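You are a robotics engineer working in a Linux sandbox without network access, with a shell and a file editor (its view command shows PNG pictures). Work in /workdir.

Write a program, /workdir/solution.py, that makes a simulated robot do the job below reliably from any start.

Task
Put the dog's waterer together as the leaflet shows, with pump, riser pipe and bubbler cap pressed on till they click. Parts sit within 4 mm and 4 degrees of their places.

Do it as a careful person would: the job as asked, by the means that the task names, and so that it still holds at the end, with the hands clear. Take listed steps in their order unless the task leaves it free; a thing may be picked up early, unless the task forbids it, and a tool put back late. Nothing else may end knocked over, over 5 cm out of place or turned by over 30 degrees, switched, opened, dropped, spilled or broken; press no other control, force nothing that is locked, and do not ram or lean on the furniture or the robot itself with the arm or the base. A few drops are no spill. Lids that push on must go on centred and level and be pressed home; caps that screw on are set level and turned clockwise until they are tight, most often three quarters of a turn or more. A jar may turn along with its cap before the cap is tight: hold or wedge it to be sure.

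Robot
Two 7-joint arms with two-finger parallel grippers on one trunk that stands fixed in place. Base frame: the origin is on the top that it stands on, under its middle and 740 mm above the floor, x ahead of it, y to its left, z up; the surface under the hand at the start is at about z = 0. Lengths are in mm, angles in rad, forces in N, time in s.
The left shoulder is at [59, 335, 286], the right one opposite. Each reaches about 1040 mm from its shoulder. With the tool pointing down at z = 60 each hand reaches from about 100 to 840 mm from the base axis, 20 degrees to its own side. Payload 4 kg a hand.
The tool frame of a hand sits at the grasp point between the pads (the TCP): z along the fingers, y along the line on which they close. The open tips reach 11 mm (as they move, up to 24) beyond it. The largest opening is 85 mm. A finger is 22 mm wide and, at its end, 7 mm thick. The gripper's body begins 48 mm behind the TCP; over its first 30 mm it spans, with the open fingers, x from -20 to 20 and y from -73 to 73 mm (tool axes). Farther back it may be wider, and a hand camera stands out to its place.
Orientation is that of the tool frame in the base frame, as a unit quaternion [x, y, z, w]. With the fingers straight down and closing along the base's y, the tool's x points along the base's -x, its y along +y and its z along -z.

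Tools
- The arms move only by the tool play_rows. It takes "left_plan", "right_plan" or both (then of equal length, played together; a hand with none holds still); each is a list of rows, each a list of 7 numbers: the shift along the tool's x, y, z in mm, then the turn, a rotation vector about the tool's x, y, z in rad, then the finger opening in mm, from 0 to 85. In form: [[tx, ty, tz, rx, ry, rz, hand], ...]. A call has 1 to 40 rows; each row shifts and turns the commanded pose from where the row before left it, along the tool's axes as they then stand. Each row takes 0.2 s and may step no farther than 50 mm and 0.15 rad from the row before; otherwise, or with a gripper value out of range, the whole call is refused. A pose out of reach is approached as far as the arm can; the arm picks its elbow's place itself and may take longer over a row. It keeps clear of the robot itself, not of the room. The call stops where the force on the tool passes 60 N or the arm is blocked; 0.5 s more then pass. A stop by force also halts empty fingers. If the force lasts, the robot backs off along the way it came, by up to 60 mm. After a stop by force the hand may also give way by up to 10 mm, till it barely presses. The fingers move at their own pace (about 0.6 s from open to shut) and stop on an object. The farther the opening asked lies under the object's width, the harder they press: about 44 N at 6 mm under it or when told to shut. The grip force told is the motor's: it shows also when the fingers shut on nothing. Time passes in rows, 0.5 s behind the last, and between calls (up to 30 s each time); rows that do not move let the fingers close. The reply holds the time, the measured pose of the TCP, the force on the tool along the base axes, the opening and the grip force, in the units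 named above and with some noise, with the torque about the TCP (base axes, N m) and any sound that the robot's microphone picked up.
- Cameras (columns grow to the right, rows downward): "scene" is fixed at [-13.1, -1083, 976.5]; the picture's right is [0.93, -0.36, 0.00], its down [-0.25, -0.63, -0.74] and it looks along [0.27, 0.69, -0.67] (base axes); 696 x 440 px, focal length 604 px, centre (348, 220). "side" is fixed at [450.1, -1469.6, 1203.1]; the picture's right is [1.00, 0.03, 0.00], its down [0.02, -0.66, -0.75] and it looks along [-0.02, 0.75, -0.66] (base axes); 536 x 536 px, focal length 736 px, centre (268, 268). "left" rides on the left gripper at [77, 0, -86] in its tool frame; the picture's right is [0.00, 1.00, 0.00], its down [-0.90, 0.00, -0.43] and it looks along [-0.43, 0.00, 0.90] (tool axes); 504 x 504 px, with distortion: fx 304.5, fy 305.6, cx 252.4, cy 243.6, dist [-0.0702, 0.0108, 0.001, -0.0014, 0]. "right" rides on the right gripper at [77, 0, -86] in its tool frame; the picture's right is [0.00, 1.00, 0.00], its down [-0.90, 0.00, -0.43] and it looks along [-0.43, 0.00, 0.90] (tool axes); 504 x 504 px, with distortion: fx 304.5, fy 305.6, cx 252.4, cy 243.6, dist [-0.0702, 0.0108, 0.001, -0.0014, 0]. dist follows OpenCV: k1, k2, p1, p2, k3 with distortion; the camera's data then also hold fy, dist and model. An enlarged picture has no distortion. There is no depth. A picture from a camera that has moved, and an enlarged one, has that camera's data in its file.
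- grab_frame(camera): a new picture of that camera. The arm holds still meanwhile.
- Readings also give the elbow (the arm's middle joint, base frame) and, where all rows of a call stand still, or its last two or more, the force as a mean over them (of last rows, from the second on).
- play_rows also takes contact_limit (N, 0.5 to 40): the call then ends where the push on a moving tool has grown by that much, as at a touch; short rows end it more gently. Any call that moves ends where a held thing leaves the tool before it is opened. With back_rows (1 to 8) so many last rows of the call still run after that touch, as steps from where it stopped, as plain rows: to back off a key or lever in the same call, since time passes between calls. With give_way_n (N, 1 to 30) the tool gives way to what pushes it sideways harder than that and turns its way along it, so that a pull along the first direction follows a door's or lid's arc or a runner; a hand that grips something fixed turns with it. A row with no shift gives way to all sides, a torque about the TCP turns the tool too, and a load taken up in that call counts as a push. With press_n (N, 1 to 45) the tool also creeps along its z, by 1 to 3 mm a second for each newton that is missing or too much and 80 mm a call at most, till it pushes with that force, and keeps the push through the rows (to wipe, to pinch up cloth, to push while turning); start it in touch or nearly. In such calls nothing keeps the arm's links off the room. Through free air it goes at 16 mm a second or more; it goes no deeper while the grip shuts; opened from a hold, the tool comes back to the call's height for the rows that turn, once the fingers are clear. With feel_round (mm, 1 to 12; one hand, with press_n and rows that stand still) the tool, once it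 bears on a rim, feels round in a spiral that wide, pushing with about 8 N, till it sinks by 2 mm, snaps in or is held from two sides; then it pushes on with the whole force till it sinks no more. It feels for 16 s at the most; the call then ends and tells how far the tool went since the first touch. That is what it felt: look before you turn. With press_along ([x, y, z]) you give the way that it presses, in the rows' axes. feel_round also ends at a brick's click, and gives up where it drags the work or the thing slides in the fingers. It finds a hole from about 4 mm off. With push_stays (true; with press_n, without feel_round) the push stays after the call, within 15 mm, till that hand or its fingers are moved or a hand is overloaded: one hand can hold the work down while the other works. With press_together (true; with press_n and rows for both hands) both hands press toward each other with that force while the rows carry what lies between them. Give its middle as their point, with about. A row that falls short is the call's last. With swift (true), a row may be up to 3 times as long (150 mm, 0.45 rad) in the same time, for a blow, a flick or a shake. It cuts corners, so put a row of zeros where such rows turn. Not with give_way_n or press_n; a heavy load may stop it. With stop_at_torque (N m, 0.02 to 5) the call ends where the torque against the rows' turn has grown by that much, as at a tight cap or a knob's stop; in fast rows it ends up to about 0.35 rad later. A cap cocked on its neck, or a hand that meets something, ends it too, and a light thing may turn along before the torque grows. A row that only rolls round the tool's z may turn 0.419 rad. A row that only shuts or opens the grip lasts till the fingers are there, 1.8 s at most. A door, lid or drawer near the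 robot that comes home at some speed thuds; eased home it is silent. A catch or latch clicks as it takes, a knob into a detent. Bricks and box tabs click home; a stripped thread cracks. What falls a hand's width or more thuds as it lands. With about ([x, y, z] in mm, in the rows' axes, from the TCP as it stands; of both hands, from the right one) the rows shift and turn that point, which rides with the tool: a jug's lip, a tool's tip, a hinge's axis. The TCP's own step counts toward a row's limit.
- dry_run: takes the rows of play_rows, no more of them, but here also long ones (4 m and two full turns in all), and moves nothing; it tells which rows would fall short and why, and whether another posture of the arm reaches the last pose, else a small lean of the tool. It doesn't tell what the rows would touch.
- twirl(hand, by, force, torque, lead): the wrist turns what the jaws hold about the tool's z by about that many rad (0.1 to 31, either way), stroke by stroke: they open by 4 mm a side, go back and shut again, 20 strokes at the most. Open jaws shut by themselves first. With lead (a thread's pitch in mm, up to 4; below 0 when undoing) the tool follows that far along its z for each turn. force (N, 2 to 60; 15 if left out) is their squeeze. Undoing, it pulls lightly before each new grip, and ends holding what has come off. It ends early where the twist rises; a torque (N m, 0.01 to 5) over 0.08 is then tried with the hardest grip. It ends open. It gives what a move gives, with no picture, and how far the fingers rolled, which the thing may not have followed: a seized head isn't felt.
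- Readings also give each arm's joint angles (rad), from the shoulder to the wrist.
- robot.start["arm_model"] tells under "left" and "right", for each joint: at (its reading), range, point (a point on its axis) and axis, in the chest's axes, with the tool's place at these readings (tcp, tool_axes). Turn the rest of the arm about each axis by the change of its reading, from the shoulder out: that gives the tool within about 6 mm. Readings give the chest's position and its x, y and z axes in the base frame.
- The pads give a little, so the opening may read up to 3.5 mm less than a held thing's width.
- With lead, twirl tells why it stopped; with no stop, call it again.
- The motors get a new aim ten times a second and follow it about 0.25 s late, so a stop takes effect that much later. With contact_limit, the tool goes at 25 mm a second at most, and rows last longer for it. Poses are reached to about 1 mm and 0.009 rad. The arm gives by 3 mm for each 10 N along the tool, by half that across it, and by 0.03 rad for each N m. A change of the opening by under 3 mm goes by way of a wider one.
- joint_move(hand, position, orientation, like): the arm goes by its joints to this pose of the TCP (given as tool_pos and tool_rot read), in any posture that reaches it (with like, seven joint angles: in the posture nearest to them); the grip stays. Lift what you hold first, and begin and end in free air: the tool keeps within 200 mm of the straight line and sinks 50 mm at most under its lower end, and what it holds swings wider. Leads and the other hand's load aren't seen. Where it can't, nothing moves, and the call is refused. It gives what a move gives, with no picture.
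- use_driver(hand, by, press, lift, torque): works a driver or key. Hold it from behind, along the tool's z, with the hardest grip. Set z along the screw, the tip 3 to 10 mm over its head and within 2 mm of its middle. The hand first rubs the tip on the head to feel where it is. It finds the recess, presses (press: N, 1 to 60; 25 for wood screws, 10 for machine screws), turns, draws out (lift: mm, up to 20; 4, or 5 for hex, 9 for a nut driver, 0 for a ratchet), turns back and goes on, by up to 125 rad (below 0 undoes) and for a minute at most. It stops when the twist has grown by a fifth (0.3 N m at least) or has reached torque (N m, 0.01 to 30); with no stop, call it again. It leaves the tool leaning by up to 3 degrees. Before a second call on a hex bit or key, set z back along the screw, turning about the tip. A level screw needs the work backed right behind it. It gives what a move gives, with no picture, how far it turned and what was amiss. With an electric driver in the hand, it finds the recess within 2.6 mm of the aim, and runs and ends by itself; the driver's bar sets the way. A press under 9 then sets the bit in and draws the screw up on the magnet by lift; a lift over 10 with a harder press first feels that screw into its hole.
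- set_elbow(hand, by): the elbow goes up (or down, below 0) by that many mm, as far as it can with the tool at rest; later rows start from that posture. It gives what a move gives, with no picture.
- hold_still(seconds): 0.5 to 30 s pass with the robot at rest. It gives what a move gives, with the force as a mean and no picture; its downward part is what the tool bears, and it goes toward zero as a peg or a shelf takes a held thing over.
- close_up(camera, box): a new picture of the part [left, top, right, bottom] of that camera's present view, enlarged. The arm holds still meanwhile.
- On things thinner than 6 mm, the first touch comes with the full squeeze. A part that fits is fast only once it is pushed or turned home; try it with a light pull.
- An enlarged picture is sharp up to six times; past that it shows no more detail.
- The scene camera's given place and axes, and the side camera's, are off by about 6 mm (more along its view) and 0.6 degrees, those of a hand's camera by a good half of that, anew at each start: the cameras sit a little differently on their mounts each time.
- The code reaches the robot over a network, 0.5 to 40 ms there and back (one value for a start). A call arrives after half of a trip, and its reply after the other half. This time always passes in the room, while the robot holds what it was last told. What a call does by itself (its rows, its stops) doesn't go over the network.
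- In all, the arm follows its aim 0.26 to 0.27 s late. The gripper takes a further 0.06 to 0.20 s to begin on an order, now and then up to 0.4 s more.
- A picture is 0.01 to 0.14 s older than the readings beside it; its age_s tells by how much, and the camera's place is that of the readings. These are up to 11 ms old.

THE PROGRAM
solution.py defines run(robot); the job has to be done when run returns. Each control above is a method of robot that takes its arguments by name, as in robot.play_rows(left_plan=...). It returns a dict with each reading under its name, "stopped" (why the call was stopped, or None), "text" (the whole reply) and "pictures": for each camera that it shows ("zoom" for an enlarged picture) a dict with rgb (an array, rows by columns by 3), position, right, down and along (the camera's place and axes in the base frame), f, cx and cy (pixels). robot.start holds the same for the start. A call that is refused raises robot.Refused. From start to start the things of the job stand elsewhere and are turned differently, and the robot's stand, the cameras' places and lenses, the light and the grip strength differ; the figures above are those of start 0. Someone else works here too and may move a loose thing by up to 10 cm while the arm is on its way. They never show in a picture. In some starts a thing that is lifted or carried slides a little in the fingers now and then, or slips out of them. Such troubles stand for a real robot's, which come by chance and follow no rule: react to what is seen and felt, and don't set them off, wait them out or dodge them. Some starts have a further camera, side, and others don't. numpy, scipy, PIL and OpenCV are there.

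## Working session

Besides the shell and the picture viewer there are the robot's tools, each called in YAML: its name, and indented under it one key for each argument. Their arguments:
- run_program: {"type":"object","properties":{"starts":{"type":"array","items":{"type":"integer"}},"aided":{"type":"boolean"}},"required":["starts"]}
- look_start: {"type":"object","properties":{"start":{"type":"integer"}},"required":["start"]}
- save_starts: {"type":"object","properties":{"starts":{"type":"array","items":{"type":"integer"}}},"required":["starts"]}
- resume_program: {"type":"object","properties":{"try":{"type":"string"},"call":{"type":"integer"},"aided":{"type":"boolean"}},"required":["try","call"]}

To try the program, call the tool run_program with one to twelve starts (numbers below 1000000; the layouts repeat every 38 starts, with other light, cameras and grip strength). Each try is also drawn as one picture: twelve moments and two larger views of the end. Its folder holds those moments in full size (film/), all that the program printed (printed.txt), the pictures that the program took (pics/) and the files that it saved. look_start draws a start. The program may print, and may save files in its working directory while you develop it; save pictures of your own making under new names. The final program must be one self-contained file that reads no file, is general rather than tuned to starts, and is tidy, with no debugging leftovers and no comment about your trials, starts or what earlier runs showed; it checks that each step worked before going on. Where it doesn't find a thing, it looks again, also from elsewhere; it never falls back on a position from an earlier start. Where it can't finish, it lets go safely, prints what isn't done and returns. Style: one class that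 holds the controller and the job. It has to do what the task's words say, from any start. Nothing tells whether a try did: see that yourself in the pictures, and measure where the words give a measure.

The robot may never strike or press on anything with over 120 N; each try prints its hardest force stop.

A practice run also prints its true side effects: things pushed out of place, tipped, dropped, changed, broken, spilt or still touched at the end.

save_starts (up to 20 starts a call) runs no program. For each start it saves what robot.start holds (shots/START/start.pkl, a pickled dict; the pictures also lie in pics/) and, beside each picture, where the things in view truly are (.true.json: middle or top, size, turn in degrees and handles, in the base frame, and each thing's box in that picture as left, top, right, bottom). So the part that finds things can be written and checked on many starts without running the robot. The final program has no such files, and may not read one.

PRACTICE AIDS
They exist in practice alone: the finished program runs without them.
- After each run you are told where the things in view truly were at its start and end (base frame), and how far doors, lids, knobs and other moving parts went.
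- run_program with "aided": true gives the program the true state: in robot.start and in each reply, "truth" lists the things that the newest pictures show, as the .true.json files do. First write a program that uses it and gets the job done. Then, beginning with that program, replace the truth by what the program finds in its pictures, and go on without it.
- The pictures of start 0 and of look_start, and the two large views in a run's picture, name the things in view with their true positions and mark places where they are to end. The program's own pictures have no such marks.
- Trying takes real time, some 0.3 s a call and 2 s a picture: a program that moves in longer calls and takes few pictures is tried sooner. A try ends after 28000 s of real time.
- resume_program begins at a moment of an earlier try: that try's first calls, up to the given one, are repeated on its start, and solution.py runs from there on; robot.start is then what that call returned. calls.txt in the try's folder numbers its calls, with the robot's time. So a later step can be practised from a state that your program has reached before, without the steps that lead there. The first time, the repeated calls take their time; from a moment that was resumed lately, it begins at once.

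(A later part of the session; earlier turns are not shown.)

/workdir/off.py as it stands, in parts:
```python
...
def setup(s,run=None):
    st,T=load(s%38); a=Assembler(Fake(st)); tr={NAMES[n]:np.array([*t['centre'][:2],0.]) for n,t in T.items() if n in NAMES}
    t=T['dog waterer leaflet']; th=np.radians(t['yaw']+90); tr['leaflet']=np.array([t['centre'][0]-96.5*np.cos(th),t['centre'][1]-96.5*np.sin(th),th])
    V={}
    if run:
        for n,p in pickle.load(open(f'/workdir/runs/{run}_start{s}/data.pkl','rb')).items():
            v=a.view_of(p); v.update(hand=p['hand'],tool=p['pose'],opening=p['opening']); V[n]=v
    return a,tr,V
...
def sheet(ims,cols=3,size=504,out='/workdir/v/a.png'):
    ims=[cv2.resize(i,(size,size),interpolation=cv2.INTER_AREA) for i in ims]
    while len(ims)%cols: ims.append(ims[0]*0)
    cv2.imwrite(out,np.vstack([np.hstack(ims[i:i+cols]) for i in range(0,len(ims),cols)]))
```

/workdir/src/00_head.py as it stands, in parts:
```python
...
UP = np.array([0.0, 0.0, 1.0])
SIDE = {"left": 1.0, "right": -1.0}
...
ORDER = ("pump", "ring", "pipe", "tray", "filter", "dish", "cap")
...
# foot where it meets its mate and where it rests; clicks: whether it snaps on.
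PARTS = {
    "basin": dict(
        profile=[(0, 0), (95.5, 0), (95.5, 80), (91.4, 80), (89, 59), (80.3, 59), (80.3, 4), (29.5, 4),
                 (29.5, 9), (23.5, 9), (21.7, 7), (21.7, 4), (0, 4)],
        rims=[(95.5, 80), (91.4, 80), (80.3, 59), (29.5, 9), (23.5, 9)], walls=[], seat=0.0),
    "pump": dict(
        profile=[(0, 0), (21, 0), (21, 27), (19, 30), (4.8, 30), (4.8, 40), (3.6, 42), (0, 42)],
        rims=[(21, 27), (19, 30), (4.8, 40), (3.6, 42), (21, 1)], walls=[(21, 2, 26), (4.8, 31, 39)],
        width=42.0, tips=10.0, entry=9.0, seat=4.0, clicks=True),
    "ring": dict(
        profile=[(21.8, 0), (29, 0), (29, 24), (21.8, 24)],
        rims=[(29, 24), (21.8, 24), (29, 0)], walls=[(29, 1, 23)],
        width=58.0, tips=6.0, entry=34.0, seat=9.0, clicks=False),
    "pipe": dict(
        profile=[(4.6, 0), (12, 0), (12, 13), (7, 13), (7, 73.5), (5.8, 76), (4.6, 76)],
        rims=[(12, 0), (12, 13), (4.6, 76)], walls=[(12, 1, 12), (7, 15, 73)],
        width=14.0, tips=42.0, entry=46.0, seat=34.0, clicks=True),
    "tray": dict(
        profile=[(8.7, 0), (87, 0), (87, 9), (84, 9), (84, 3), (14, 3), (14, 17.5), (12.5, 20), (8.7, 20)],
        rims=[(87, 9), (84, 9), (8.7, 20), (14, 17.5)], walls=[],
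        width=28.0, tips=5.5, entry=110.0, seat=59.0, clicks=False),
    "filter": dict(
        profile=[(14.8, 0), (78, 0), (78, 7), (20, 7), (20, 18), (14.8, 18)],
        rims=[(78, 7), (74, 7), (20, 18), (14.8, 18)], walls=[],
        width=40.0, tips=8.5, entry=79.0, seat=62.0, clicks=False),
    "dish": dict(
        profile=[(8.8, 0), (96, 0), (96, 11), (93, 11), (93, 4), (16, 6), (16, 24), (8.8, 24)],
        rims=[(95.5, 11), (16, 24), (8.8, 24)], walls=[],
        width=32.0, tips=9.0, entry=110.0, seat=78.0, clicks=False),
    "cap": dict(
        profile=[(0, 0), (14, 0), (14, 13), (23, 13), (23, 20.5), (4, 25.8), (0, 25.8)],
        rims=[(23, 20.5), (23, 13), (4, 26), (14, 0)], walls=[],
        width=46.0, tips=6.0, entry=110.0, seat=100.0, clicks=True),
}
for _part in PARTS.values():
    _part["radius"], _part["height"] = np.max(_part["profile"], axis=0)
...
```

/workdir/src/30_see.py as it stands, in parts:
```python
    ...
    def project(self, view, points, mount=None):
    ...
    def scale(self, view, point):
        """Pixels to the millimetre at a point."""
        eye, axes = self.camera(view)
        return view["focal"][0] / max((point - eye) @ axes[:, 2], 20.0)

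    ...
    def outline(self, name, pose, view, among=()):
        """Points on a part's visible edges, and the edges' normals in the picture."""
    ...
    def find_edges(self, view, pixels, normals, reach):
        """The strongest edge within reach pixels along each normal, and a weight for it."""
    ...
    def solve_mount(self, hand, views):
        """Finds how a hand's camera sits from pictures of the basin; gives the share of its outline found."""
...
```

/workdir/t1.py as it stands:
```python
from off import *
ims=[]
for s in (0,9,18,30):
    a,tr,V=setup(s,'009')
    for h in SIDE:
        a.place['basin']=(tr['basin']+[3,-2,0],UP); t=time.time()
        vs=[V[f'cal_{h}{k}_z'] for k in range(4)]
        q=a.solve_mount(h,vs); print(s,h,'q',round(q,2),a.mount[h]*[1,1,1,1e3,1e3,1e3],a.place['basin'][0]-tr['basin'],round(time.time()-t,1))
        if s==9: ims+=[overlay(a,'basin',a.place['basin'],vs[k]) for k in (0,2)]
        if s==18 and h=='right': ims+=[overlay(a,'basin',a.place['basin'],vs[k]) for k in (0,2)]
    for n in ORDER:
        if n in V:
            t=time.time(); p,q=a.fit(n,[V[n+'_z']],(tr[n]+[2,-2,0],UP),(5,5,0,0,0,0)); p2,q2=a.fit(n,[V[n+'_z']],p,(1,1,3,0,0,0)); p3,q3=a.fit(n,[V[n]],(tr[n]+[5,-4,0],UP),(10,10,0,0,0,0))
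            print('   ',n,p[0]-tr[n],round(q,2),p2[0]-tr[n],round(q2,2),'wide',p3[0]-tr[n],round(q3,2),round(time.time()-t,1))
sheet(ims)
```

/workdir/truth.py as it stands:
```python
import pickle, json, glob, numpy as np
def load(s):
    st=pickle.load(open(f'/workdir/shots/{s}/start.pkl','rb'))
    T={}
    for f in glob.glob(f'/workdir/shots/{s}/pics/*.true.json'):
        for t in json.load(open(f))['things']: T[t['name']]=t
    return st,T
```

```bash
cd /workdir && cat > t2.py <<'E'
from off import *
st,T=load(0)
for n,t in T.items(): print(n,{k:v for k,v in t.items() if k not in('name','box')})
import collections
c=collections.Counter()
for s in range(38):
    st,T=load(s)
    for n,t in T.items(): c[(n,t['centre'][2],tuple(t['size']))]+=1
for k in sorted(c): print(k,c[k])
a,tr,V=setup(18,'009')
sheet([V[k]['rgb'][:,:,::-1] for k in ('cal_right0_z','cal_right2_z','cal_left0_z','cal_left1')],2,700)
E
python t2.py; cat runs/009_start0/calls.txt | head -5; ls runs/009_start0 runs/005_start0 runs/007_start0
```

```text
waterer basin {'centre': [350.0, -17.0, 40.0], 'size': [191.0, 191.0, 80.0], 'yaw': 98.0, 'tilt': 0, 'foot_top_z': [0.0, 80.0]}
foam ring {'centre': [588.0, -333.0, 12.0], 'size': [58.0, 58.0, 24.0], 'yaw': 70.0, 'tilt': 0, 'foot_top_z': [0.0, 24.0]}
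filter tray {'centre': [330.0, 195.0, 10.0], 'size': [174.0, 174.0, 20.0], 'yaw': -90.0, 'tilt': 0, 'foot_top_z': [0.0, 20.0]}
carbon filter {'centre': [499.0, 428.0, 9.0], 'size': [156.0, 156.0, 18.0], 'yaw': 132.0, 'tilt': 0, 'foot_top_z': [0.0, 18.0]}
drinking dish {'centre': [345.0, -294.0, 12.0], 'size': [192.0, 192.0, 24.0], 'yaw': -53.0, 'tilt': 0, 'foot_top_z': [0.0, 24.0]}
waterer pump {'centre': [510.0, -517.0, 21.0], 'size': [42.0, 42.0, 42.0], 'yaw': 77.0, 'tilt': 0, 'foot_top_z': [0.0, 42.0]}
riser pipe {'centre': [503.0, -54.0, 38.0], 'size': [24.0, 24.0, 76.0], 'yaw': -17.0, 'tilt': 0, 'foot_top_z': [0.0, 76.0]}
bubbler cap {'centre': [419.0, -488.0, 13.0], 'size': [46.0, 46.0, 26.0], 'yaw': 169.0, 'tilt': 0, 'foot_top_z': [0.0, 26.0]}
dog waterer leaflet {'centre': [658.0, 6.0, 133.0], 'size': [420.0, 193.0, 265.0], 'yaw': -87.0, 'tilt': 0, 'foot_top_z': [0.0, 265.0]}
('bubbler cap', 13.0, (46.0, 46.0, 26.0)) 38
('carbon filter', 9.0, (156.0, 156.0, 18.0)) 38
('dog waterer leaflet', 133.0, (420.0, 193.0, 265.0)) 38
('drinking dish', 12.0, (192.0, 192.0, 24.0)) 38
('filter tray', 10.0, (174.0, 174.0, 20.0)) 38
('foam ring', 12.0, (58.0, 58.0, 24.0)) 38
('riser pipe', 38.0, (24.0, 24.0, 76.0)) 38
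('waterer basin', 40.0, (191.0, 191.0, 80.0)) 38
('waterer pump', 21.0, (42.0, 42.0, 42.0)) 38
1 1.0 s play_rows
2 1.8 s play_rows
3 6.2 s joint_move
4 7.0 s play_rows
5 7.0 s grab_frame
runs/005_start0:
basin_side.pkl
basin_side.png
basin_sidez.pkl
basin_sidez.png
basin_top.pkl
basin_top.png
basin_topz.pkl
basin_topz.png
calls.txt
cap_sidez.pkl
cap_sidez.png
cap_topz.pkl
cap_topz.png
dish_side.pkl
dish_side.png
dish_sidez.pkl
dish_sidez.png
dish_top.pkl
dish_top.png
dish_topz.pkl
dish_topz.png
film
film.png
filt_side.pkl
filt_side.png
filt_sidez.pkl
filt_sidez.png
filt_top.pkl
filt_top.png
filt_topz.pkl
filt_topz.png
pics
pipe_sidez.pkl
pipe_sidez.png
pipe_topz.pkl
pipe_topz.png
printed.txt
pump_sidez.pkl
pump_sidez.png
pump_topz.pkl
pump_topz.png
ring_sidez.pkl
ring_sidez.png
ring_topz.pkl
ring_topz.png
solution.py
tray_edge.pkl
tray_edge.png
tray_side.pkl
tray_side.png
tray_sidez.pkl
tray_sidez.png
tray_top.pkl
tray_top.png
tray_topz.pkl
tray_topz.png

runs/007_start0:
calls.txt
cap_sidez.pkl
cap_sidez.png
film
film.png
filt_side.pkl
filt_side.png
filt_sidez.pkl
filt_sidez.png
pics
printed.txt
pump_sidez.pkl
pump_sidez.png
ring_sidez.pkl
ring_sidez.png
solution.py
tmp.pkl
tmp.png
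tray_side.pkl
tray_side.png
tray_sidez.pkl
tray_sidez.png

runs/009_start0:
calls.txt
data.pkl
film
film.png
pics
printed.txt
solution.py
```

View /workdir/v/a.png

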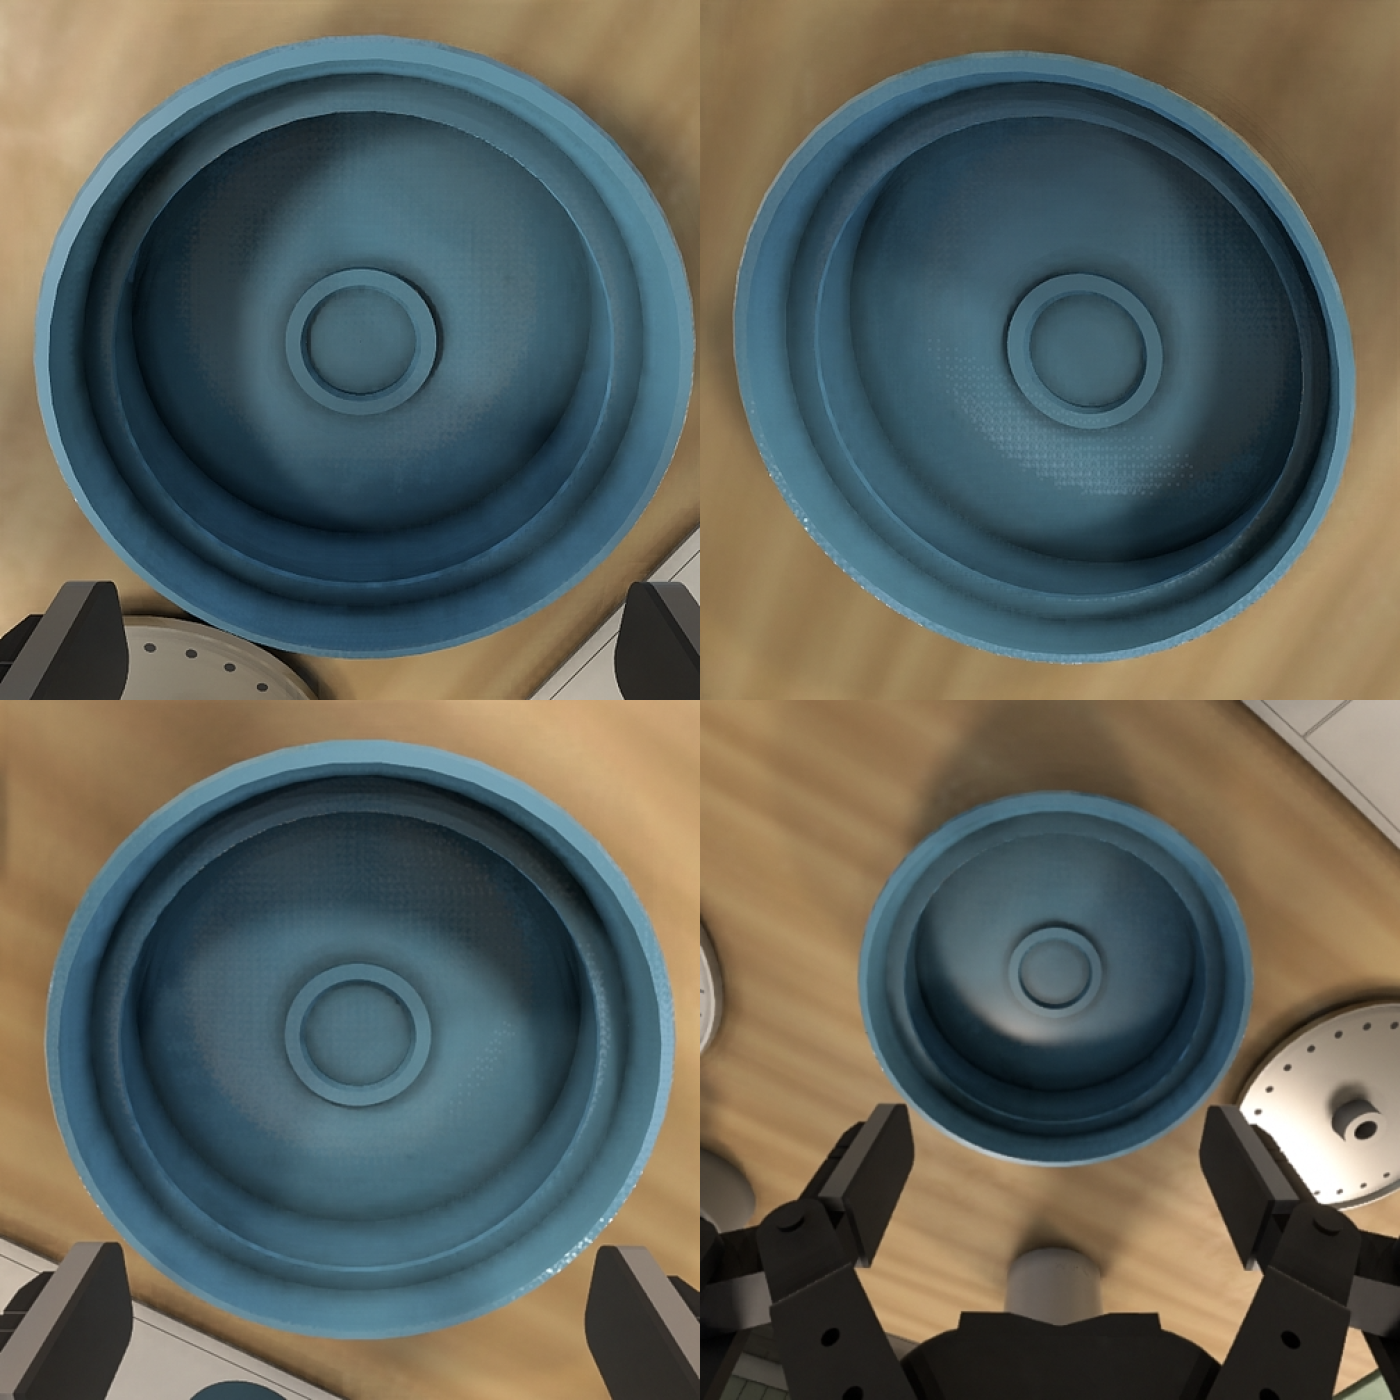

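```bash
cd /workdir && cat > bundle.py <<'E'
from off import *
import sys
S=(0,9,18,30)
A={};TR={};VV={}
init={ (0,'left'):None}
PARTS['basin']['rims']=[(95.5,78.5),(91.4,80),(80.3,59),(29.5,9),(23.5,9),(94.3,80)]
obs=[]
for s in S:
    a,tr,V=setup(s,'009'); A[s]=a;TR[s]=tr;VV[s]=V
try: mounts,pos=pickle.load(open('b_init.pkl','rb'))
except Exception:
    mounts={};pos={}
    for s in S:
        a,tr,V=A[s],TR[s],VV[s]
        for h in SIDE:
            a.place['basin']=(tr['basin'],UP); a.solve_mount(h,[V[f'cal_{h}{k}_z'] for k in range(4)]); mounts[s,h]=a.mount[h].copy(); pos[s,'basin',h]=a.place['basin'][0].copy()
        for n in ORDER:
            if n in V: pos[s,n,V[n]['hand']]=a.fit(n,[V[n+'_z']],(tr[n],UP),(3,3,0,0,0,0))[0][0]
    pickle.dump((mounts,pos),open('b_init.pkl','wb'))
for s in S:
    for h in SIDE:
        for k in range(4): obs.append((s,'basin',h,VV[s][f'cal_{h}{k}_z']))
    for n in ORDER:
        if n in VV[s]:
            v=VV[s][n+'_z']; obs.append((s,n,v['hand'],v))
            if n in('tray','filter','dish'): obs.append((s,n,v['hand'],VV[s][n]))
dims={(n,i):np.array(r,float) for n in PARTS for i,r in enumerate(PARTS[n]['rims'])}
d0={k:v.copy() for k,v in dims.items()}
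anchor={('ring',0):(1,.1),('ring',1):(1,.1),('ring',2):(1,.1),('pipe',0):(1,.1),('pipe',2):(1,.2),('filter',2):(1,.2),('filter',3):(1,.2),('dish',1):(1,.3),('dish',2):(1,.3),('tray',2):(1,.3),('basin',1):(1,.2),('basin',5):(1,.2),('cap',3):(1,.1)}
keys=[('m',k,6) for k in mounts]+[('p',k,2) for k in pos]+[('d',k,2) for k in dims]
ix={};N=0
for t,k,n in keys: ix[t,k]=slice(N,N+n);N+=n
for it,reach in enumerate((1.2,1.0,.8,.8,.6,.6)):
    H=np.zeros((N,N));g=np.zeros(N);stat={}
    for s,n,h,v in obs:
        a=A[s]; a.mount[h]=mounts[s,h]; keep=(PARTS[n]['rims'],PARTS[n]['walls']); f=pos[s,n,h]
        for i in range(len(keep[0])):
            PARTS[n]['rims']=[tuple(dims[n,i])];PARTS[n]['walls']=[]
            hb=a.hidden_by
            a.hidden_by=lambda name,pose,p,e:hb(name,pose,p+1.5*(e-p)/np.linalg.norm(e-p,axis=1,keepdims=True),e)
            P,nr=a.outline(n,(f,UP),v); del a.hidden_by
            if len(P)<5: continue
            px=a.project(v,P); sc=a.scale(v,P.mean(0))
            fd,w=a.find_edges(v,px,nr,max(2.5,round(reach*sc)))
            r=((fd-px)*nr).sum(1)/sc
            rad=P-f; rad[:,2]=0; rad/=np.linalg.norm(rad,axis=1,keepdims=True)
            J=np.zeros((len(P),N)); D=lambda q:((q-px)*nr).sum(1)/sc
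            J[:,ix['m',(s,h)]]=np.array([D(a.project(v,P,mounts[s,h]+e))/e.sum() for e in np.diag([.01]*3+[1e-5]*3)]).T
            J[:,ix['p',(s,n,h)]]=np.array([D(a.project(v,P+e))/.01 for e in np.eye(3)[:2]*.01]).T
            J[:,ix['d',(n,i)]]=np.array([D(a.project(v,P+e))/.01 for e in (rad*.01,UP*.01)]).T
            sig=max(.25,.7/sc); W=w/sig**2/(1+(r/(sig*reach*2))**2)*(0.3 if n=='basin' else 1)
            H+=J.T@(J*W[:,None]); g+=J.T@(W*r); stat.setdefault((n,i),[]).append(np.c_[r,w])
        PARTS[n]['rims'],PARTS[n]['walls']=keep
    for k,m in mounts.items():
        w=1/np.array([3,3,3,.006,.006,.006])**2; i=ix['m',k]; H[i,i]+=np.diag(w); g[i]-=w*m
    for k,p in pos.items():
        i=ix['p',k]; H[i,i]+=np.eye(2)*.1; g[i]-=.1*(p-TR[k[0]][k[1]])[:2]
    for k,d in dims.items():
        w=1/np.array(anchor.get(k,(1,1)))**2*(5 if k in anchor else 1); i=ix['d',k]; H[i,i]+=np.diag(w); g[i]-=w*(d-d0[k])
    x=np.linalg.solve(H,g)
    for k in mounts: mounts[k]=mounts[k]+x[ix['m',k]]
    for k in pos: pos[k]=pos[k]+np.r_[x[ix['p',k]],0]
    for k in dims: dims[k]=dims[k]+x[ix['d',k]]
sd=np.sqrt(np.diag(np.linalg.inv(H)))
for k in dims:
    if k in stat:
        r,w=np.concatenate(stat[k]).T; print(k,d0[k],'->',dims[k],'sd',sd[ix['d',k]],'in',round(np.mean((abs(r)<.3)&(w>.15)),2),'w',round(w.mean(),2))
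for k in mounts: print(k,mounts[k]*[1,1,1,1e3,1e3,1e3])
for s in S: print(s,[(k[1][:4]+k[2][0],tuple((pos[k]-TR[s][k[1]])[:2].round(1).tolist())) for k in pos if k[0]==s])
pickle.dump((mounts,pos,dims),open('b_out.pkl','wb'))
E
time python bundle.py
```

```text
('basin', 0) [95.5 78.5] -> [95.31 78.1 ] sd [0.02 0.08] in 0.24 w 0.99
('basin', 1) [91.4 80. ] -> [90.27 79.95] sd [0.02 0.07] in 0.94 w 0.92
('basin', 2) [80.3 59. ] -> [79.57 58.23] sd [0.02 0.08] in 0.5 w 0.93
('basin', 3) [29.5  9. ] -> [28.93 12.94] sd [0.01 0.09] in 0.99 w 0.99
('basin', 4) [23.5  9. ] -> [23.05 13.  ] sd [0.01 0.09] in 0.93 w 0.98
('basin', 5) [94.3 80. ] -> [93.89 80.06] sd [0.02 0.07] in 0.72 w 0.9
('pump', 0) [21. 27.] -> [20.93 26.78] sd [0.05 0.41] in 0.99 w 0.97
('pump', 1) [19. 30.] -> [18.97 29.95] sd [0.05 0.39] in 0.91 w 0.84
('pump', 2) [ 4.8 40. ] -> [ 4.84 39.85] sd [0.03 0.38] in 0.97 w 0.94
('pump', 3) [ 3.6 42. ] -> [ 3.7  42.18] sd [0.03 0.37] in 0.92 w 0.96
('pump', 4) [21.  1.] -> [20.9   1.12] sd [0.07 0.5 ] in 0.95 w 1.0
('ring', 0) [29. 24.] -> [28.94 23.99] sd [0.02 0.04] in 1.0 w 1.0
('ring', 1) [21.8 24. ] -> [21.72 24.  ] sd [0.02 0.04] in 1.0 w 1.0
('ring', 2) [29.  0.] -> [28.87  0.  ] sd [0.03 0.04] in 0.99 w 1.0
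('pipe', 0) [12.  0.] -> [11.82  0.  ] sd [0.06 0.04] in 0.9 w 1.0
('pipe', 1) [12. 13.] -> [12.   13.19] sd [0.03 0.2 ] in 0.96 w 0.99
('pipe', 2) [ 4.6 76. ] -> [ 4.57 75.99] sd [0.03 0.09] in 1.0 w 1.0
('tray', 0) [87.  9.] -> [84.42 10.1 ] sd [0.08 0.18] in 0.86 w 1.0
('tray', 1) [84.  9.] -> [84.41 10.11] sd [0.08 0.18] in 0.86 w 1.0
('tray', 2) [ 8.7 20. ] -> [ 8.69 19.94] sd [0.02 0.13] in 0.8 w 1.0
('tray', 3) [14.  17.5] -> [14.02 17.61] sd [0.02 0.16] in 0.54 w 0.87
('filter', 0) [78.  7.] -> [78.11  8.08] sd [0.05 0.12] in 0.93 w 1.0
('filter', 1) [74.  7.] -> [73.92  8.7 ] sd [0.05 0.12] in 0.9 w 1.0
('filter', 2) [20. 18.] -> [20.02 17.96] sd [0.02 0.07] in 0.87 w 1.0
('filter', 3) [14.8 18. ] -> [14.69 18.  ] sd [0.02 0.07] in 0.8 w 1.0
('dish', 0) [95.5 11. ] -> [93.91 12.25] sd [0.08 0.16] in 0.77 w 0.99
('dish', 1) [16. 24.] -> [15.98 23.91] sd [0.02 0.1 ] in 0.77 w 0.97
('dish', 2) [ 8.8 24. ] -> [ 8.71 24.04] sd [0.02 0.1 ] in 0.83 w 1.0
('cap', 0) [23.  20.5] -> [23.   20.47] sd [0.07 0.57] in 0.99 w 1.0
('cap', 1) [23. 13.] -> [22.96 13.38] sd [0.09 0.61] in 0.98 w 1.0
('cap', 2) [ 4. 26.] -> [ 3.94 25.7 ] sd [0.03 0.56] in 1.0 w 1.0
(0, 'left') [-2.22  1.06  1.62 -6.88 -7.37  1.36]
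(0, 'right') [ 1.83 -1.46  4.17 -1.74 -3.21  1.93]
(9, 'left') [ 5.35  3.04 -6.79  5.43  1.93 -1.68]
(9, 'right') [-1.1   5.3   3.57 -3.38  0.96  5.47]
(18, 'left') [-1.4   1.3  -0.81  4.13 -5.46 -4.71]
(18, 'right') [-3.19 -3.81  8.22  2.8  -4.4  -0.38]
(30, 'left') [ 2.37 -0.65 -0.53  3.74  0.32 -3.08]
(30, 'right') [ 6.6  -2.48 -5.06 -5.87 -7.76  4.42]
0 [('basil', (0.5, 0.9)), ('basir', (0.1, -0.1)), ('pumpr', (0.1, 0.5)), ('ringr', (0.0, -0.4)), ('piper', (0.6, 0.4)), ('trayl', (0.6, 1.1)), ('filtl', (-0.0, 0.2)), ('dishr', (-0.3, -0.1)), ('capr', (0.4, 0.5))]
9 [('basil', (-0.3, 0.9)), ('basir', (0.5, 0.2)), ('pumpr', (-0.3, 0.1)), ('ringr', (-0.1, 0.0)), ('piper', (0.6, -0.3)), ('trayl', (-0.2, 0.5)), ('filtl', (-0.3, 0.3)), ('dishr', (-0.1, 0.3)), ('capr', (0.9, 0.5))]
18 [('basil', (0.7, -0.5)), ('basir', (-0.3, 0.0)), ('pumpr', (0.3, -0.2)), ('ringr', (-0.2, 0.3)), ('piper', (-0.4, -0.0)), ('trayl', (0.6, -0.6)), ('filtl', (1.1, -0.6)), ('dishr', (-0.2, 0.2)), ('capr', (0.1, 0.2))]
30 [('basil', (1.2, 0.1)), ('basir', (0.1, 0.1)), ('pumpr', (0.3, 0.3)), ('ringr', (0.0, -0.2)), ('trayl', (0.8, -0.1)), ('filtl', (1.4, 0.0))]
real	1m9.851s
user	1m42.242s
sys	0m4.079s
```

```bash
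cd /workdir && python - <<'E'
import re
s=open('src/00_head.py').read()
a=s.index('PARTS = {'); b=s.index('for _part in')
s=s[:a]+'''PARTS = {
    "basin": dict(
        profile=[(0, 0), (95.5, 0), (95.5, 78), (94, 80), (90.3, 80), (88, 58), (79.6, 58), (79.6, 5), (29, 5),
                 (29, 13), (23, 13), (21.7, 11), (21.7, 5), (0, 5)],
        rims=[(93.9, 80), (90.3, 80), (28.95, 13), (23.05, 13)], walls=[], seat=0.0),
    "pump": dict(
        profile=[(0, 0), (21, 0), (21, 27), (19, 30), (4.8, 30), (4.8, 40), (3.7, 42), (0, 42)],
        rims=[(20.95, 27), (19, 30), (4.8, 40), (3.7, 42), (20.9, 1)], walls=[(20.95, 2, 26), (4.8, 31, 39)],
        width=42.0, tips=12.0, entry=13.0, seat=5.0, clicks=True),
    "ring": dict(
        profile=[(21.7, 0), (29, 0), (29, 24), (21.7, 24)],
        rims=[(28.95, 24), (21.7, 24), (28.9, 0)], walls=[(28.95, 1, 23)],
        width=58.0, tips=6.0, entry=35.0, seat=13.0, clicks=False),
    "pipe": dict(
        profile=[(4.6, 0), (12, 0), (12, 13), (7, 13), (7, 73.5), (5.8, 76), (4.6, 76)],
        rims=[(11.9, 0), (12, 13), (4.6, 76)], walls=[(12, 1, 12), (7, 15, 73)],
        width=14.0, tips=42.0, entry=47.0, seat=35.0, clicks=True),
    "tray": dict(
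        profile=[(8.7, 0), (87, 0), (87, 10), (84.5, 10), (84.5, 3), (14, 3), (14, 17.5), (12.5, 20), (8.7, 20)],
        rims=[(87, 10), (84.5, 10), (8.7, 20), (14, 17.5), (12.5, 20)], walls=[],
        width=28.0, tips=5.5, entry=111.0, seat=58.0, clicks=False),
    "filter": dict(
        profile=[(14.7, 0), (78, 0), (78, 8), (20, 8), (20, 18), (14.7, 18)],
        rims=[(78, 8.3), (74, 8.5), (20, 18), (14.7, 18)], walls=[],
        width=40.0, tips=9.5, entry=78.0, seat=61.0, clicks=False),
    "dish": dict(
        profile=[(8.7, 0), (96, 0), (96, 12), (94, 12), (93, 4), (16, 6), (16, 24), (8.7, 24)],
        rims=[(96, 12), (94, 12), (16, 24), (8.7, 24)], walls=[],
        width=32.0, tips=9.0, entry=111.0, seat=78.0, clicks=False),
    "cap": dict(
        profile=[(0, 0), (14, 0), (14, 13), (23, 13), (23, 20.5), (4, 25.8), (0, 25.8)],
        rims=[(23, 20.5), (23, 13.3), (4, 25.8), (14, 0)], walls=[],
        width=46.0, tips=6.0, entry=111.0, seat=100.0, clicks=True),
}
'''+s[b:]
open('src/00_head.py','w').write(s)
s=open('bundle.py').read()
s=s.replace("PARTS['basin']['rims']=[(95.5,78.5),(91.4,80),(80.3,59),(29.5,9),(23.5,9),(94.3,80)]\n","").replace("('basin',5)","('basin',0)").replace("'b_init.pkl','rb'))","'b_out.pkl','rb'))[:2]").replace("(1.2,1.0,.8,.8,.6,.6)","(.6,.6,.5)")
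open('bundle.py','w').write(s)
E
python bundle.py | head -32
cat > t3.py <<'E'
from off import *
mounts,pos,dims=pickle.load(open('b_out.pkl','rb'))
ims=[]
for s in (9,):
    a,tr,V=setup(s,'009')
    for h in SIDE: a.mount[h]=mounts[s,h]
    for n in ('tray','filter','dish'):
        h=V[n]['hand']
        ims.append(V[n]['rgb'][:,:,::-1])
    for n in ('tray','filter','dish'):
        h=V[n]['hand']
        ims.append(V[n+'_z']['rgb'][:,:,::-1])
sheet(ims)
E
python t3.py
```

```text
('basin', 0) [93.9 80. ] -> [93.86 80.06] sd [0.02 0.07] in 0.72 w 0.89
('basin', 1) [90.3 80. ] -> [90.24 79.96] sd [0.02 0.07] in 0.94 w 0.92
('basin', 2) [28.95 13.  ] -> [28.92 12.98] sd [0.01 0.09] in 0.99 w 0.99
('basin', 3) [23.05 13.  ] -> [23.05 13.03] sd [0.01 0.09] in 0.93 w 0.98
('pump', 0) [20.95 27.  ] -> [20.93 26.76] sd [0.05 0.41] in 0.99 w 0.97
('pump', 1) [19. 30.] -> [18.97 29.91] sd [0.05 0.39] in 0.92 w 0.84
('pump', 2) [ 4.8 40. ] -> [ 4.84 39.83] sd [0.03 0.38] in 0.96 w 0.94
('pump', 3) [ 3.7 42. ] -> [ 3.69 42.14] sd [0.03 0.37] in 0.91 w 0.95
('pump', 4) [20.9  1. ] -> [20.94  1.23] sd [0.07 0.5 ] in 0.97 w 0.99
('ring', 0) [28.95 24.  ] -> [28.93 23.99] sd [0.02 0.04] in 1.0 w 1.0
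('ring', 1) [21.7 24. ] -> [21.72 24.01] sd [0.02 0.04] in 1.0 w 1.0
('ring', 2) [28.9  0. ] -> [28.87  0.  ] sd [0.03 0.04] in 0.99 w 0.99
('pipe', 0) [11.9  0. ] -> [11.84  0.  ] sd [0.05 0.04] in 0.91 w 1.0
('pipe', 1) [12. 13.] -> [12.   13.16] sd [0.03 0.2 ] in 0.97 w 0.99
('pipe', 2) [ 4.6 76. ] -> [ 4.56 75.99] sd [0.03 0.09] in 1.0 w 1.0
('tray', 0) [87. 10.] -> [87.4  10.59] sd [0.08 0.18] in 0.96 w 1.0
('tray', 1) [84.5 10. ] -> [84.38 10.16] sd [0.08 0.18] in 0.85 w 1.0
('tray', 2) [ 8.7 20. ] -> [ 8.69 19.99] sd [0.02 0.13] in 0.79 w 1.0
('tray', 3) [14.  17.5] -> [14.01 17.69] sd [0.02 0.16] in 0.55 w 0.86
('tray', 4) [12.5 20. ] -> [12.57 20.23] sd [0.02 0.16] in 0.61 w 0.92
('filter', 0) [78.   8.3] -> [78.08  8.11] sd [0.05 0.12] in 0.94 w 1.0
('filter', 1) [74.   8.5] -> [73.89  8.72] sd [0.05 0.12] in 0.9 w 1.0
('filter', 2) [20. 18.] -> [20.01 17.98] sd [0.02 0.07] in 0.88 w 1.0
('filter', 3) [14.7 18. ] -> [14.69 18.01] sd [0.02 0.07] in 0.79 w 1.0
('dish', 0) [96. 12.] -> [95.98 12.73] sd [0.08 0.16] in 0.91 w 0.99
('dish', 1) [94. 12.] -> [93.96 12.06] sd [0.06 0.11] in 0.79 w 0.99
('dish', 2) [16. 24.] -> [15.98 23.91] sd [0.02 0.11] in 0.77 w 0.97
('dish', 3) [ 8.7 24. ] -> [ 8.71 24.05] sd [0.02 0.13] in 0.83 w 1.0
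('cap', 0) [23.  20.5] -> [22.99 20.5 ] sd [0.07 0.57] in 1.0 w 1.0
('cap', 1) [23.  13.3] -> [22.97 13.49] sd [0.1  0.62] in 0.98 w 1.0
('cap', 2) [ 4.  25.8] -> [ 3.94 25.73] sd [0.03 0.56] in 1.0 w 1.0
(0, 'left') [-2.28  1.07  1.73 -6.86 -7.12  1.51]
```

View /workdir/v/a.png

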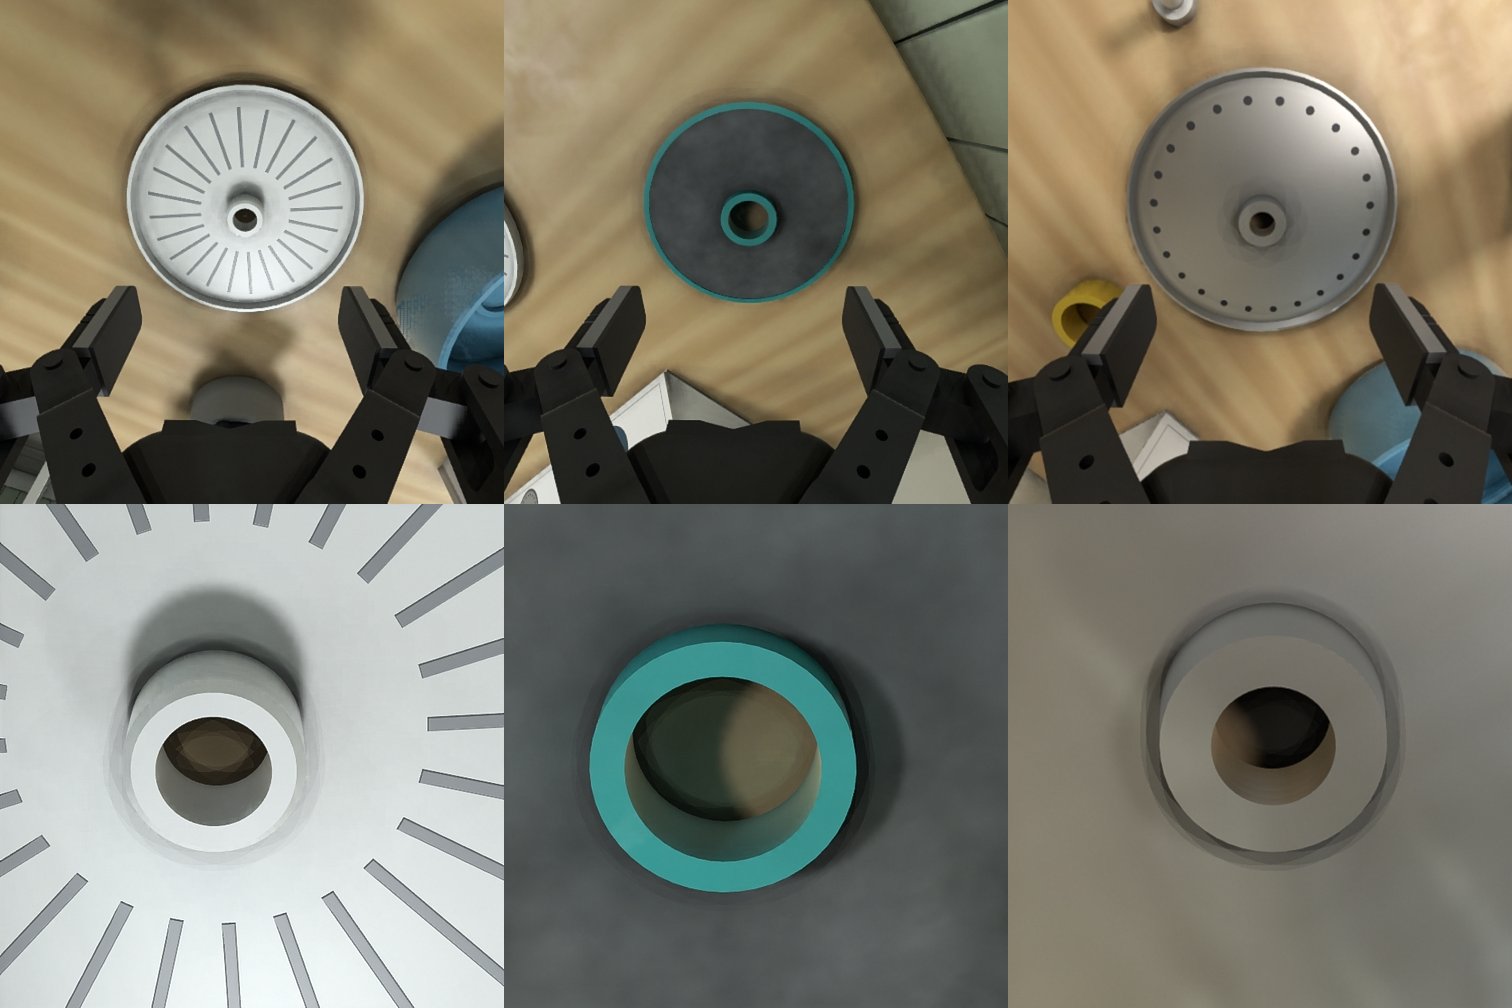

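```bash
cd /workdir && sed -i 's/rims=\[(87, 10), (84.5, 10), (8.7, 20), (14, 17.5), (12.5, 20)\]/rims=[(87.2, 10), (84.4, 10), (8.7, 20), (12.5, 20)]/; s/rims=\[(96, 12), (94, 12)/rims=[(96, 12.4), (94, 12)/; s/(23, 13.3)/(23, 13.4)/' src/00_head.py && python t1.py
```

```text
0 left q 0.84 [-2.    1.09  1.59 -6.87 -8.12  1.53] [0.5  0.95 0.  ] 4.1
0 right q 0.89 [ 1.87 -1.43  4.1  -1.67 -3.26  1.72] [ 0.11 -0.1   0.  ] 4.1
    pump [0.07 0.49 0.  ] 0.94 [ 0.11  0.62 -0.34] 0.95 wide [0.19 0.11 0.  ] 0.81 0.7
    ring [-0.01 -0.43  0.  ] 1.0 [-0.01 -0.43  0.02] 1.0 wide [ 0.25 -0.7   0.  ] 0.99 0.6
    pipe [0.61 0.41 0.  ] 0.96 [ 0.57  0.49 -0.24] 0.96 wide [1.   0.15 0.  ] 0.83 0.6
    tray [0.83 0.98 0.  ] 0.9 [0.83 1.01 0.06] 0.89 wide [0.57 1.2  0.  ] 0.75 0.6
    filter [-0.17  0.13  0.  ] 0.99 [-0.1   0.08  0.23] 0.99 wide [0.08 0.25 0.  ] 0.98 0.6
    dish [-0.39 -0.06  0.  ] 1.0 [-0.4  -0.02 -0.09] 1.0 wide [-0.2  -0.15  0.  ] 0.95 0.6
    cap [0.35 0.53 0.  ] 1.0 [ 0.41  0.58 -0.23] 1.0 wide [0.27 0.13 0.  ] 0.94 0.7
9 left q 0.88 [ 5.66  3.18 -6.84  5.76  0.93 -1.68] [-0.24  0.9   0.  ] 4.1
9 right q 0.84 [-0.97  5.45  3.44 -3.02  0.53  5.36] [0.48 0.22 0.  ] 4.1
    pump [-0.4   0.09  0.  ] 0.95 [-0.38  0.13 -0.07] 0.95 wide [-0.15 -0.12  0.  ] 0.79 0.7
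    ring [-0.05  0.08  0.  ] 1.0 [-0.1   0.03  0.19] 1.0 wide [-0.03 -0.28  0.  ] 1.0 0.6
    pipe [ 0.69 -0.16  0.  ] 0.99 [ 0.7  -0.16 -0.03] 0.99 wide [ 0.53 -0.57  0.  ] 0.82 0.5
    tray [-0.15  0.28  0.  ] 0.87 [-0.1   0.3   0.19] 0.87 wide [-0.13  0.63  0.  ] 0.99 0.5
    filter [-0.1   0.41  0.  ] 1.0 [-0.19  0.5   0.37] 1.0 wide [-0.44  0.31  0.  ] 0.99 0.6
    dish [-0.16  0.51  0.  ] 0.98 [-0.19  0.47  0.16] 0.98 wide [-0.08  0.13  0.  ] 0.9 0.6
    cap [0.9  0.53 0.  ] 0.99 [0.88 0.52 0.07] 0.99 wide [0.74 0.15 0.  ] 0.94 0.5
18 left q 0.89 [-1.2   1.22 -0.88  3.71 -6.09 -5.25] [ 0.68 -0.49  0.  ] 3.9
18 right q 0.9 [-3.09 -3.77  8.09  2.79 -4.68 -0.56] [-0.28  0.04  0.  ] 3.4
    pump [ 0.24 -0.15  0.  ] 0.94 [ 0.29 -0.1  -0.19] 0.95 wide [ 0.16 -0.52  0.  ] 0.76 0.6
    ring [-0.27  0.3   0.  ] 1.0 [-0.31  0.23  0.23] 1.0 wide [-0.14 -0.04  0.  ] 0.99 0.6
    pipe [-0.37  0.07  0.  ] 0.99 [-0.29  0.18 -0.36] 0.98 wide [-0.37 -0.33  0.  ] 0.92 0.4
    tray [ 0.78 -0.7   0.  ] 0.92 [ 0.85 -0.66  0.23] 0.92 wide [ 0.72 -0.38  0.  ] 0.9 0.4
    filter [ 1.27 -0.63  0.  ] 0.99 [ 1.27 -0.64 -0.02] 0.99 wide [ 1.06 -0.46  0.  ] 1.0 0.5
    dish [-0.32  0.29  0.  ] 1.0 [-0.32  0.31 -0.05] 1.0 wide [-0.14  0.11  0.  ] 0.95 0.5
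    cap [0.15 0.23 0.  ] 1.0 [0.14 0.23 0.02] 1.0 wide [-0.06 -0.13  0.  ] 0.99 0.5
30 left q 0.89 [ 2.46 -0.61 -0.61  3.74  0.04 -3.33] [1.14 0.07 0.  ] 3.3
30 right q 0.89 [ 6.64 -2.49 -5.14 -5.89 -7.81  4.36] [0.03 0.06 0.  ] 3.1
    pump [0.25 0.28 0.  ] 0.98 [ 0.29  0.34 -0.18] 0.97 wide [ 0.31 -0.11  0.  ] 0.77 0.5
    ring [ 0.01 -0.18  0.  ] 0.99 [-0.03 -0.12 -0.15] 1.0 wide [ 0.51 -0.2   0.  ] 0.98 0.6
    tray [ 0.87 -0.22  0.  ] 0.87 [ 0.91 -0.15  0.24] 0.85 wide [ 0.69 -0.01  0.  ] 0.98 0.5
    filter [1.28 0.01 0.  ] 1.0 [1.29 0.01 0.03] 1.0 wide [1.57 0.06 0.  ] 1.0 0.5
```

```bash
cd /workdir && cat > t4.py <<'E'
from off import *
mounts,pos,dims=pickle.load(open('b_out.pkl','rb'))
for s in (0,18):
    a,tr,V=setup(s,'009')
    for h in SIDE: a.mount[h]=mounts[s,h]
    for n in ('ring','filter','cap'):
        h=V[n]['hand']; z=V[n+'_z']; w=V[n]
        p,_=a.fit(n,[z],(tr[n],UP),(2,2,0,0,0,0)); q,_=a.fit(n,[w],(tr[n],UP),(2,2,0,0,0,0))
        print(n,a.project(w,q[0])-a.project(w,p[0]),'mag',round(z['focal'][0]/w['focal'][0],2),w['centre'],z['centre'], np.abs(z['axes']-w['axes']).max().round(3))
E
python t4.py
```

```text
ring [-0.36 -0.35] mag 4.63 [252.4 243.6] [258.  362.2] 0.0
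filter [-0.33 -0.14] mag 4.72 [252.4 243.6] [253.4 378.5] 0.0
cap [-0.34 -0.42] mag 4.63 [252.4 243.6] [253.3 366.8] 0.0
ring [-0.39 -0.32] mag 4.63 [252.4 243.6] [253.3 362.2] 0.0
filter [-0.32 -0.12] mag 4.72 [252.4 243.6] [263.1 378.5] 0.0
cap [-0.37 -0.43] mag 4.63 [252.4 243.6] [253.3 366.8] 0.0
```

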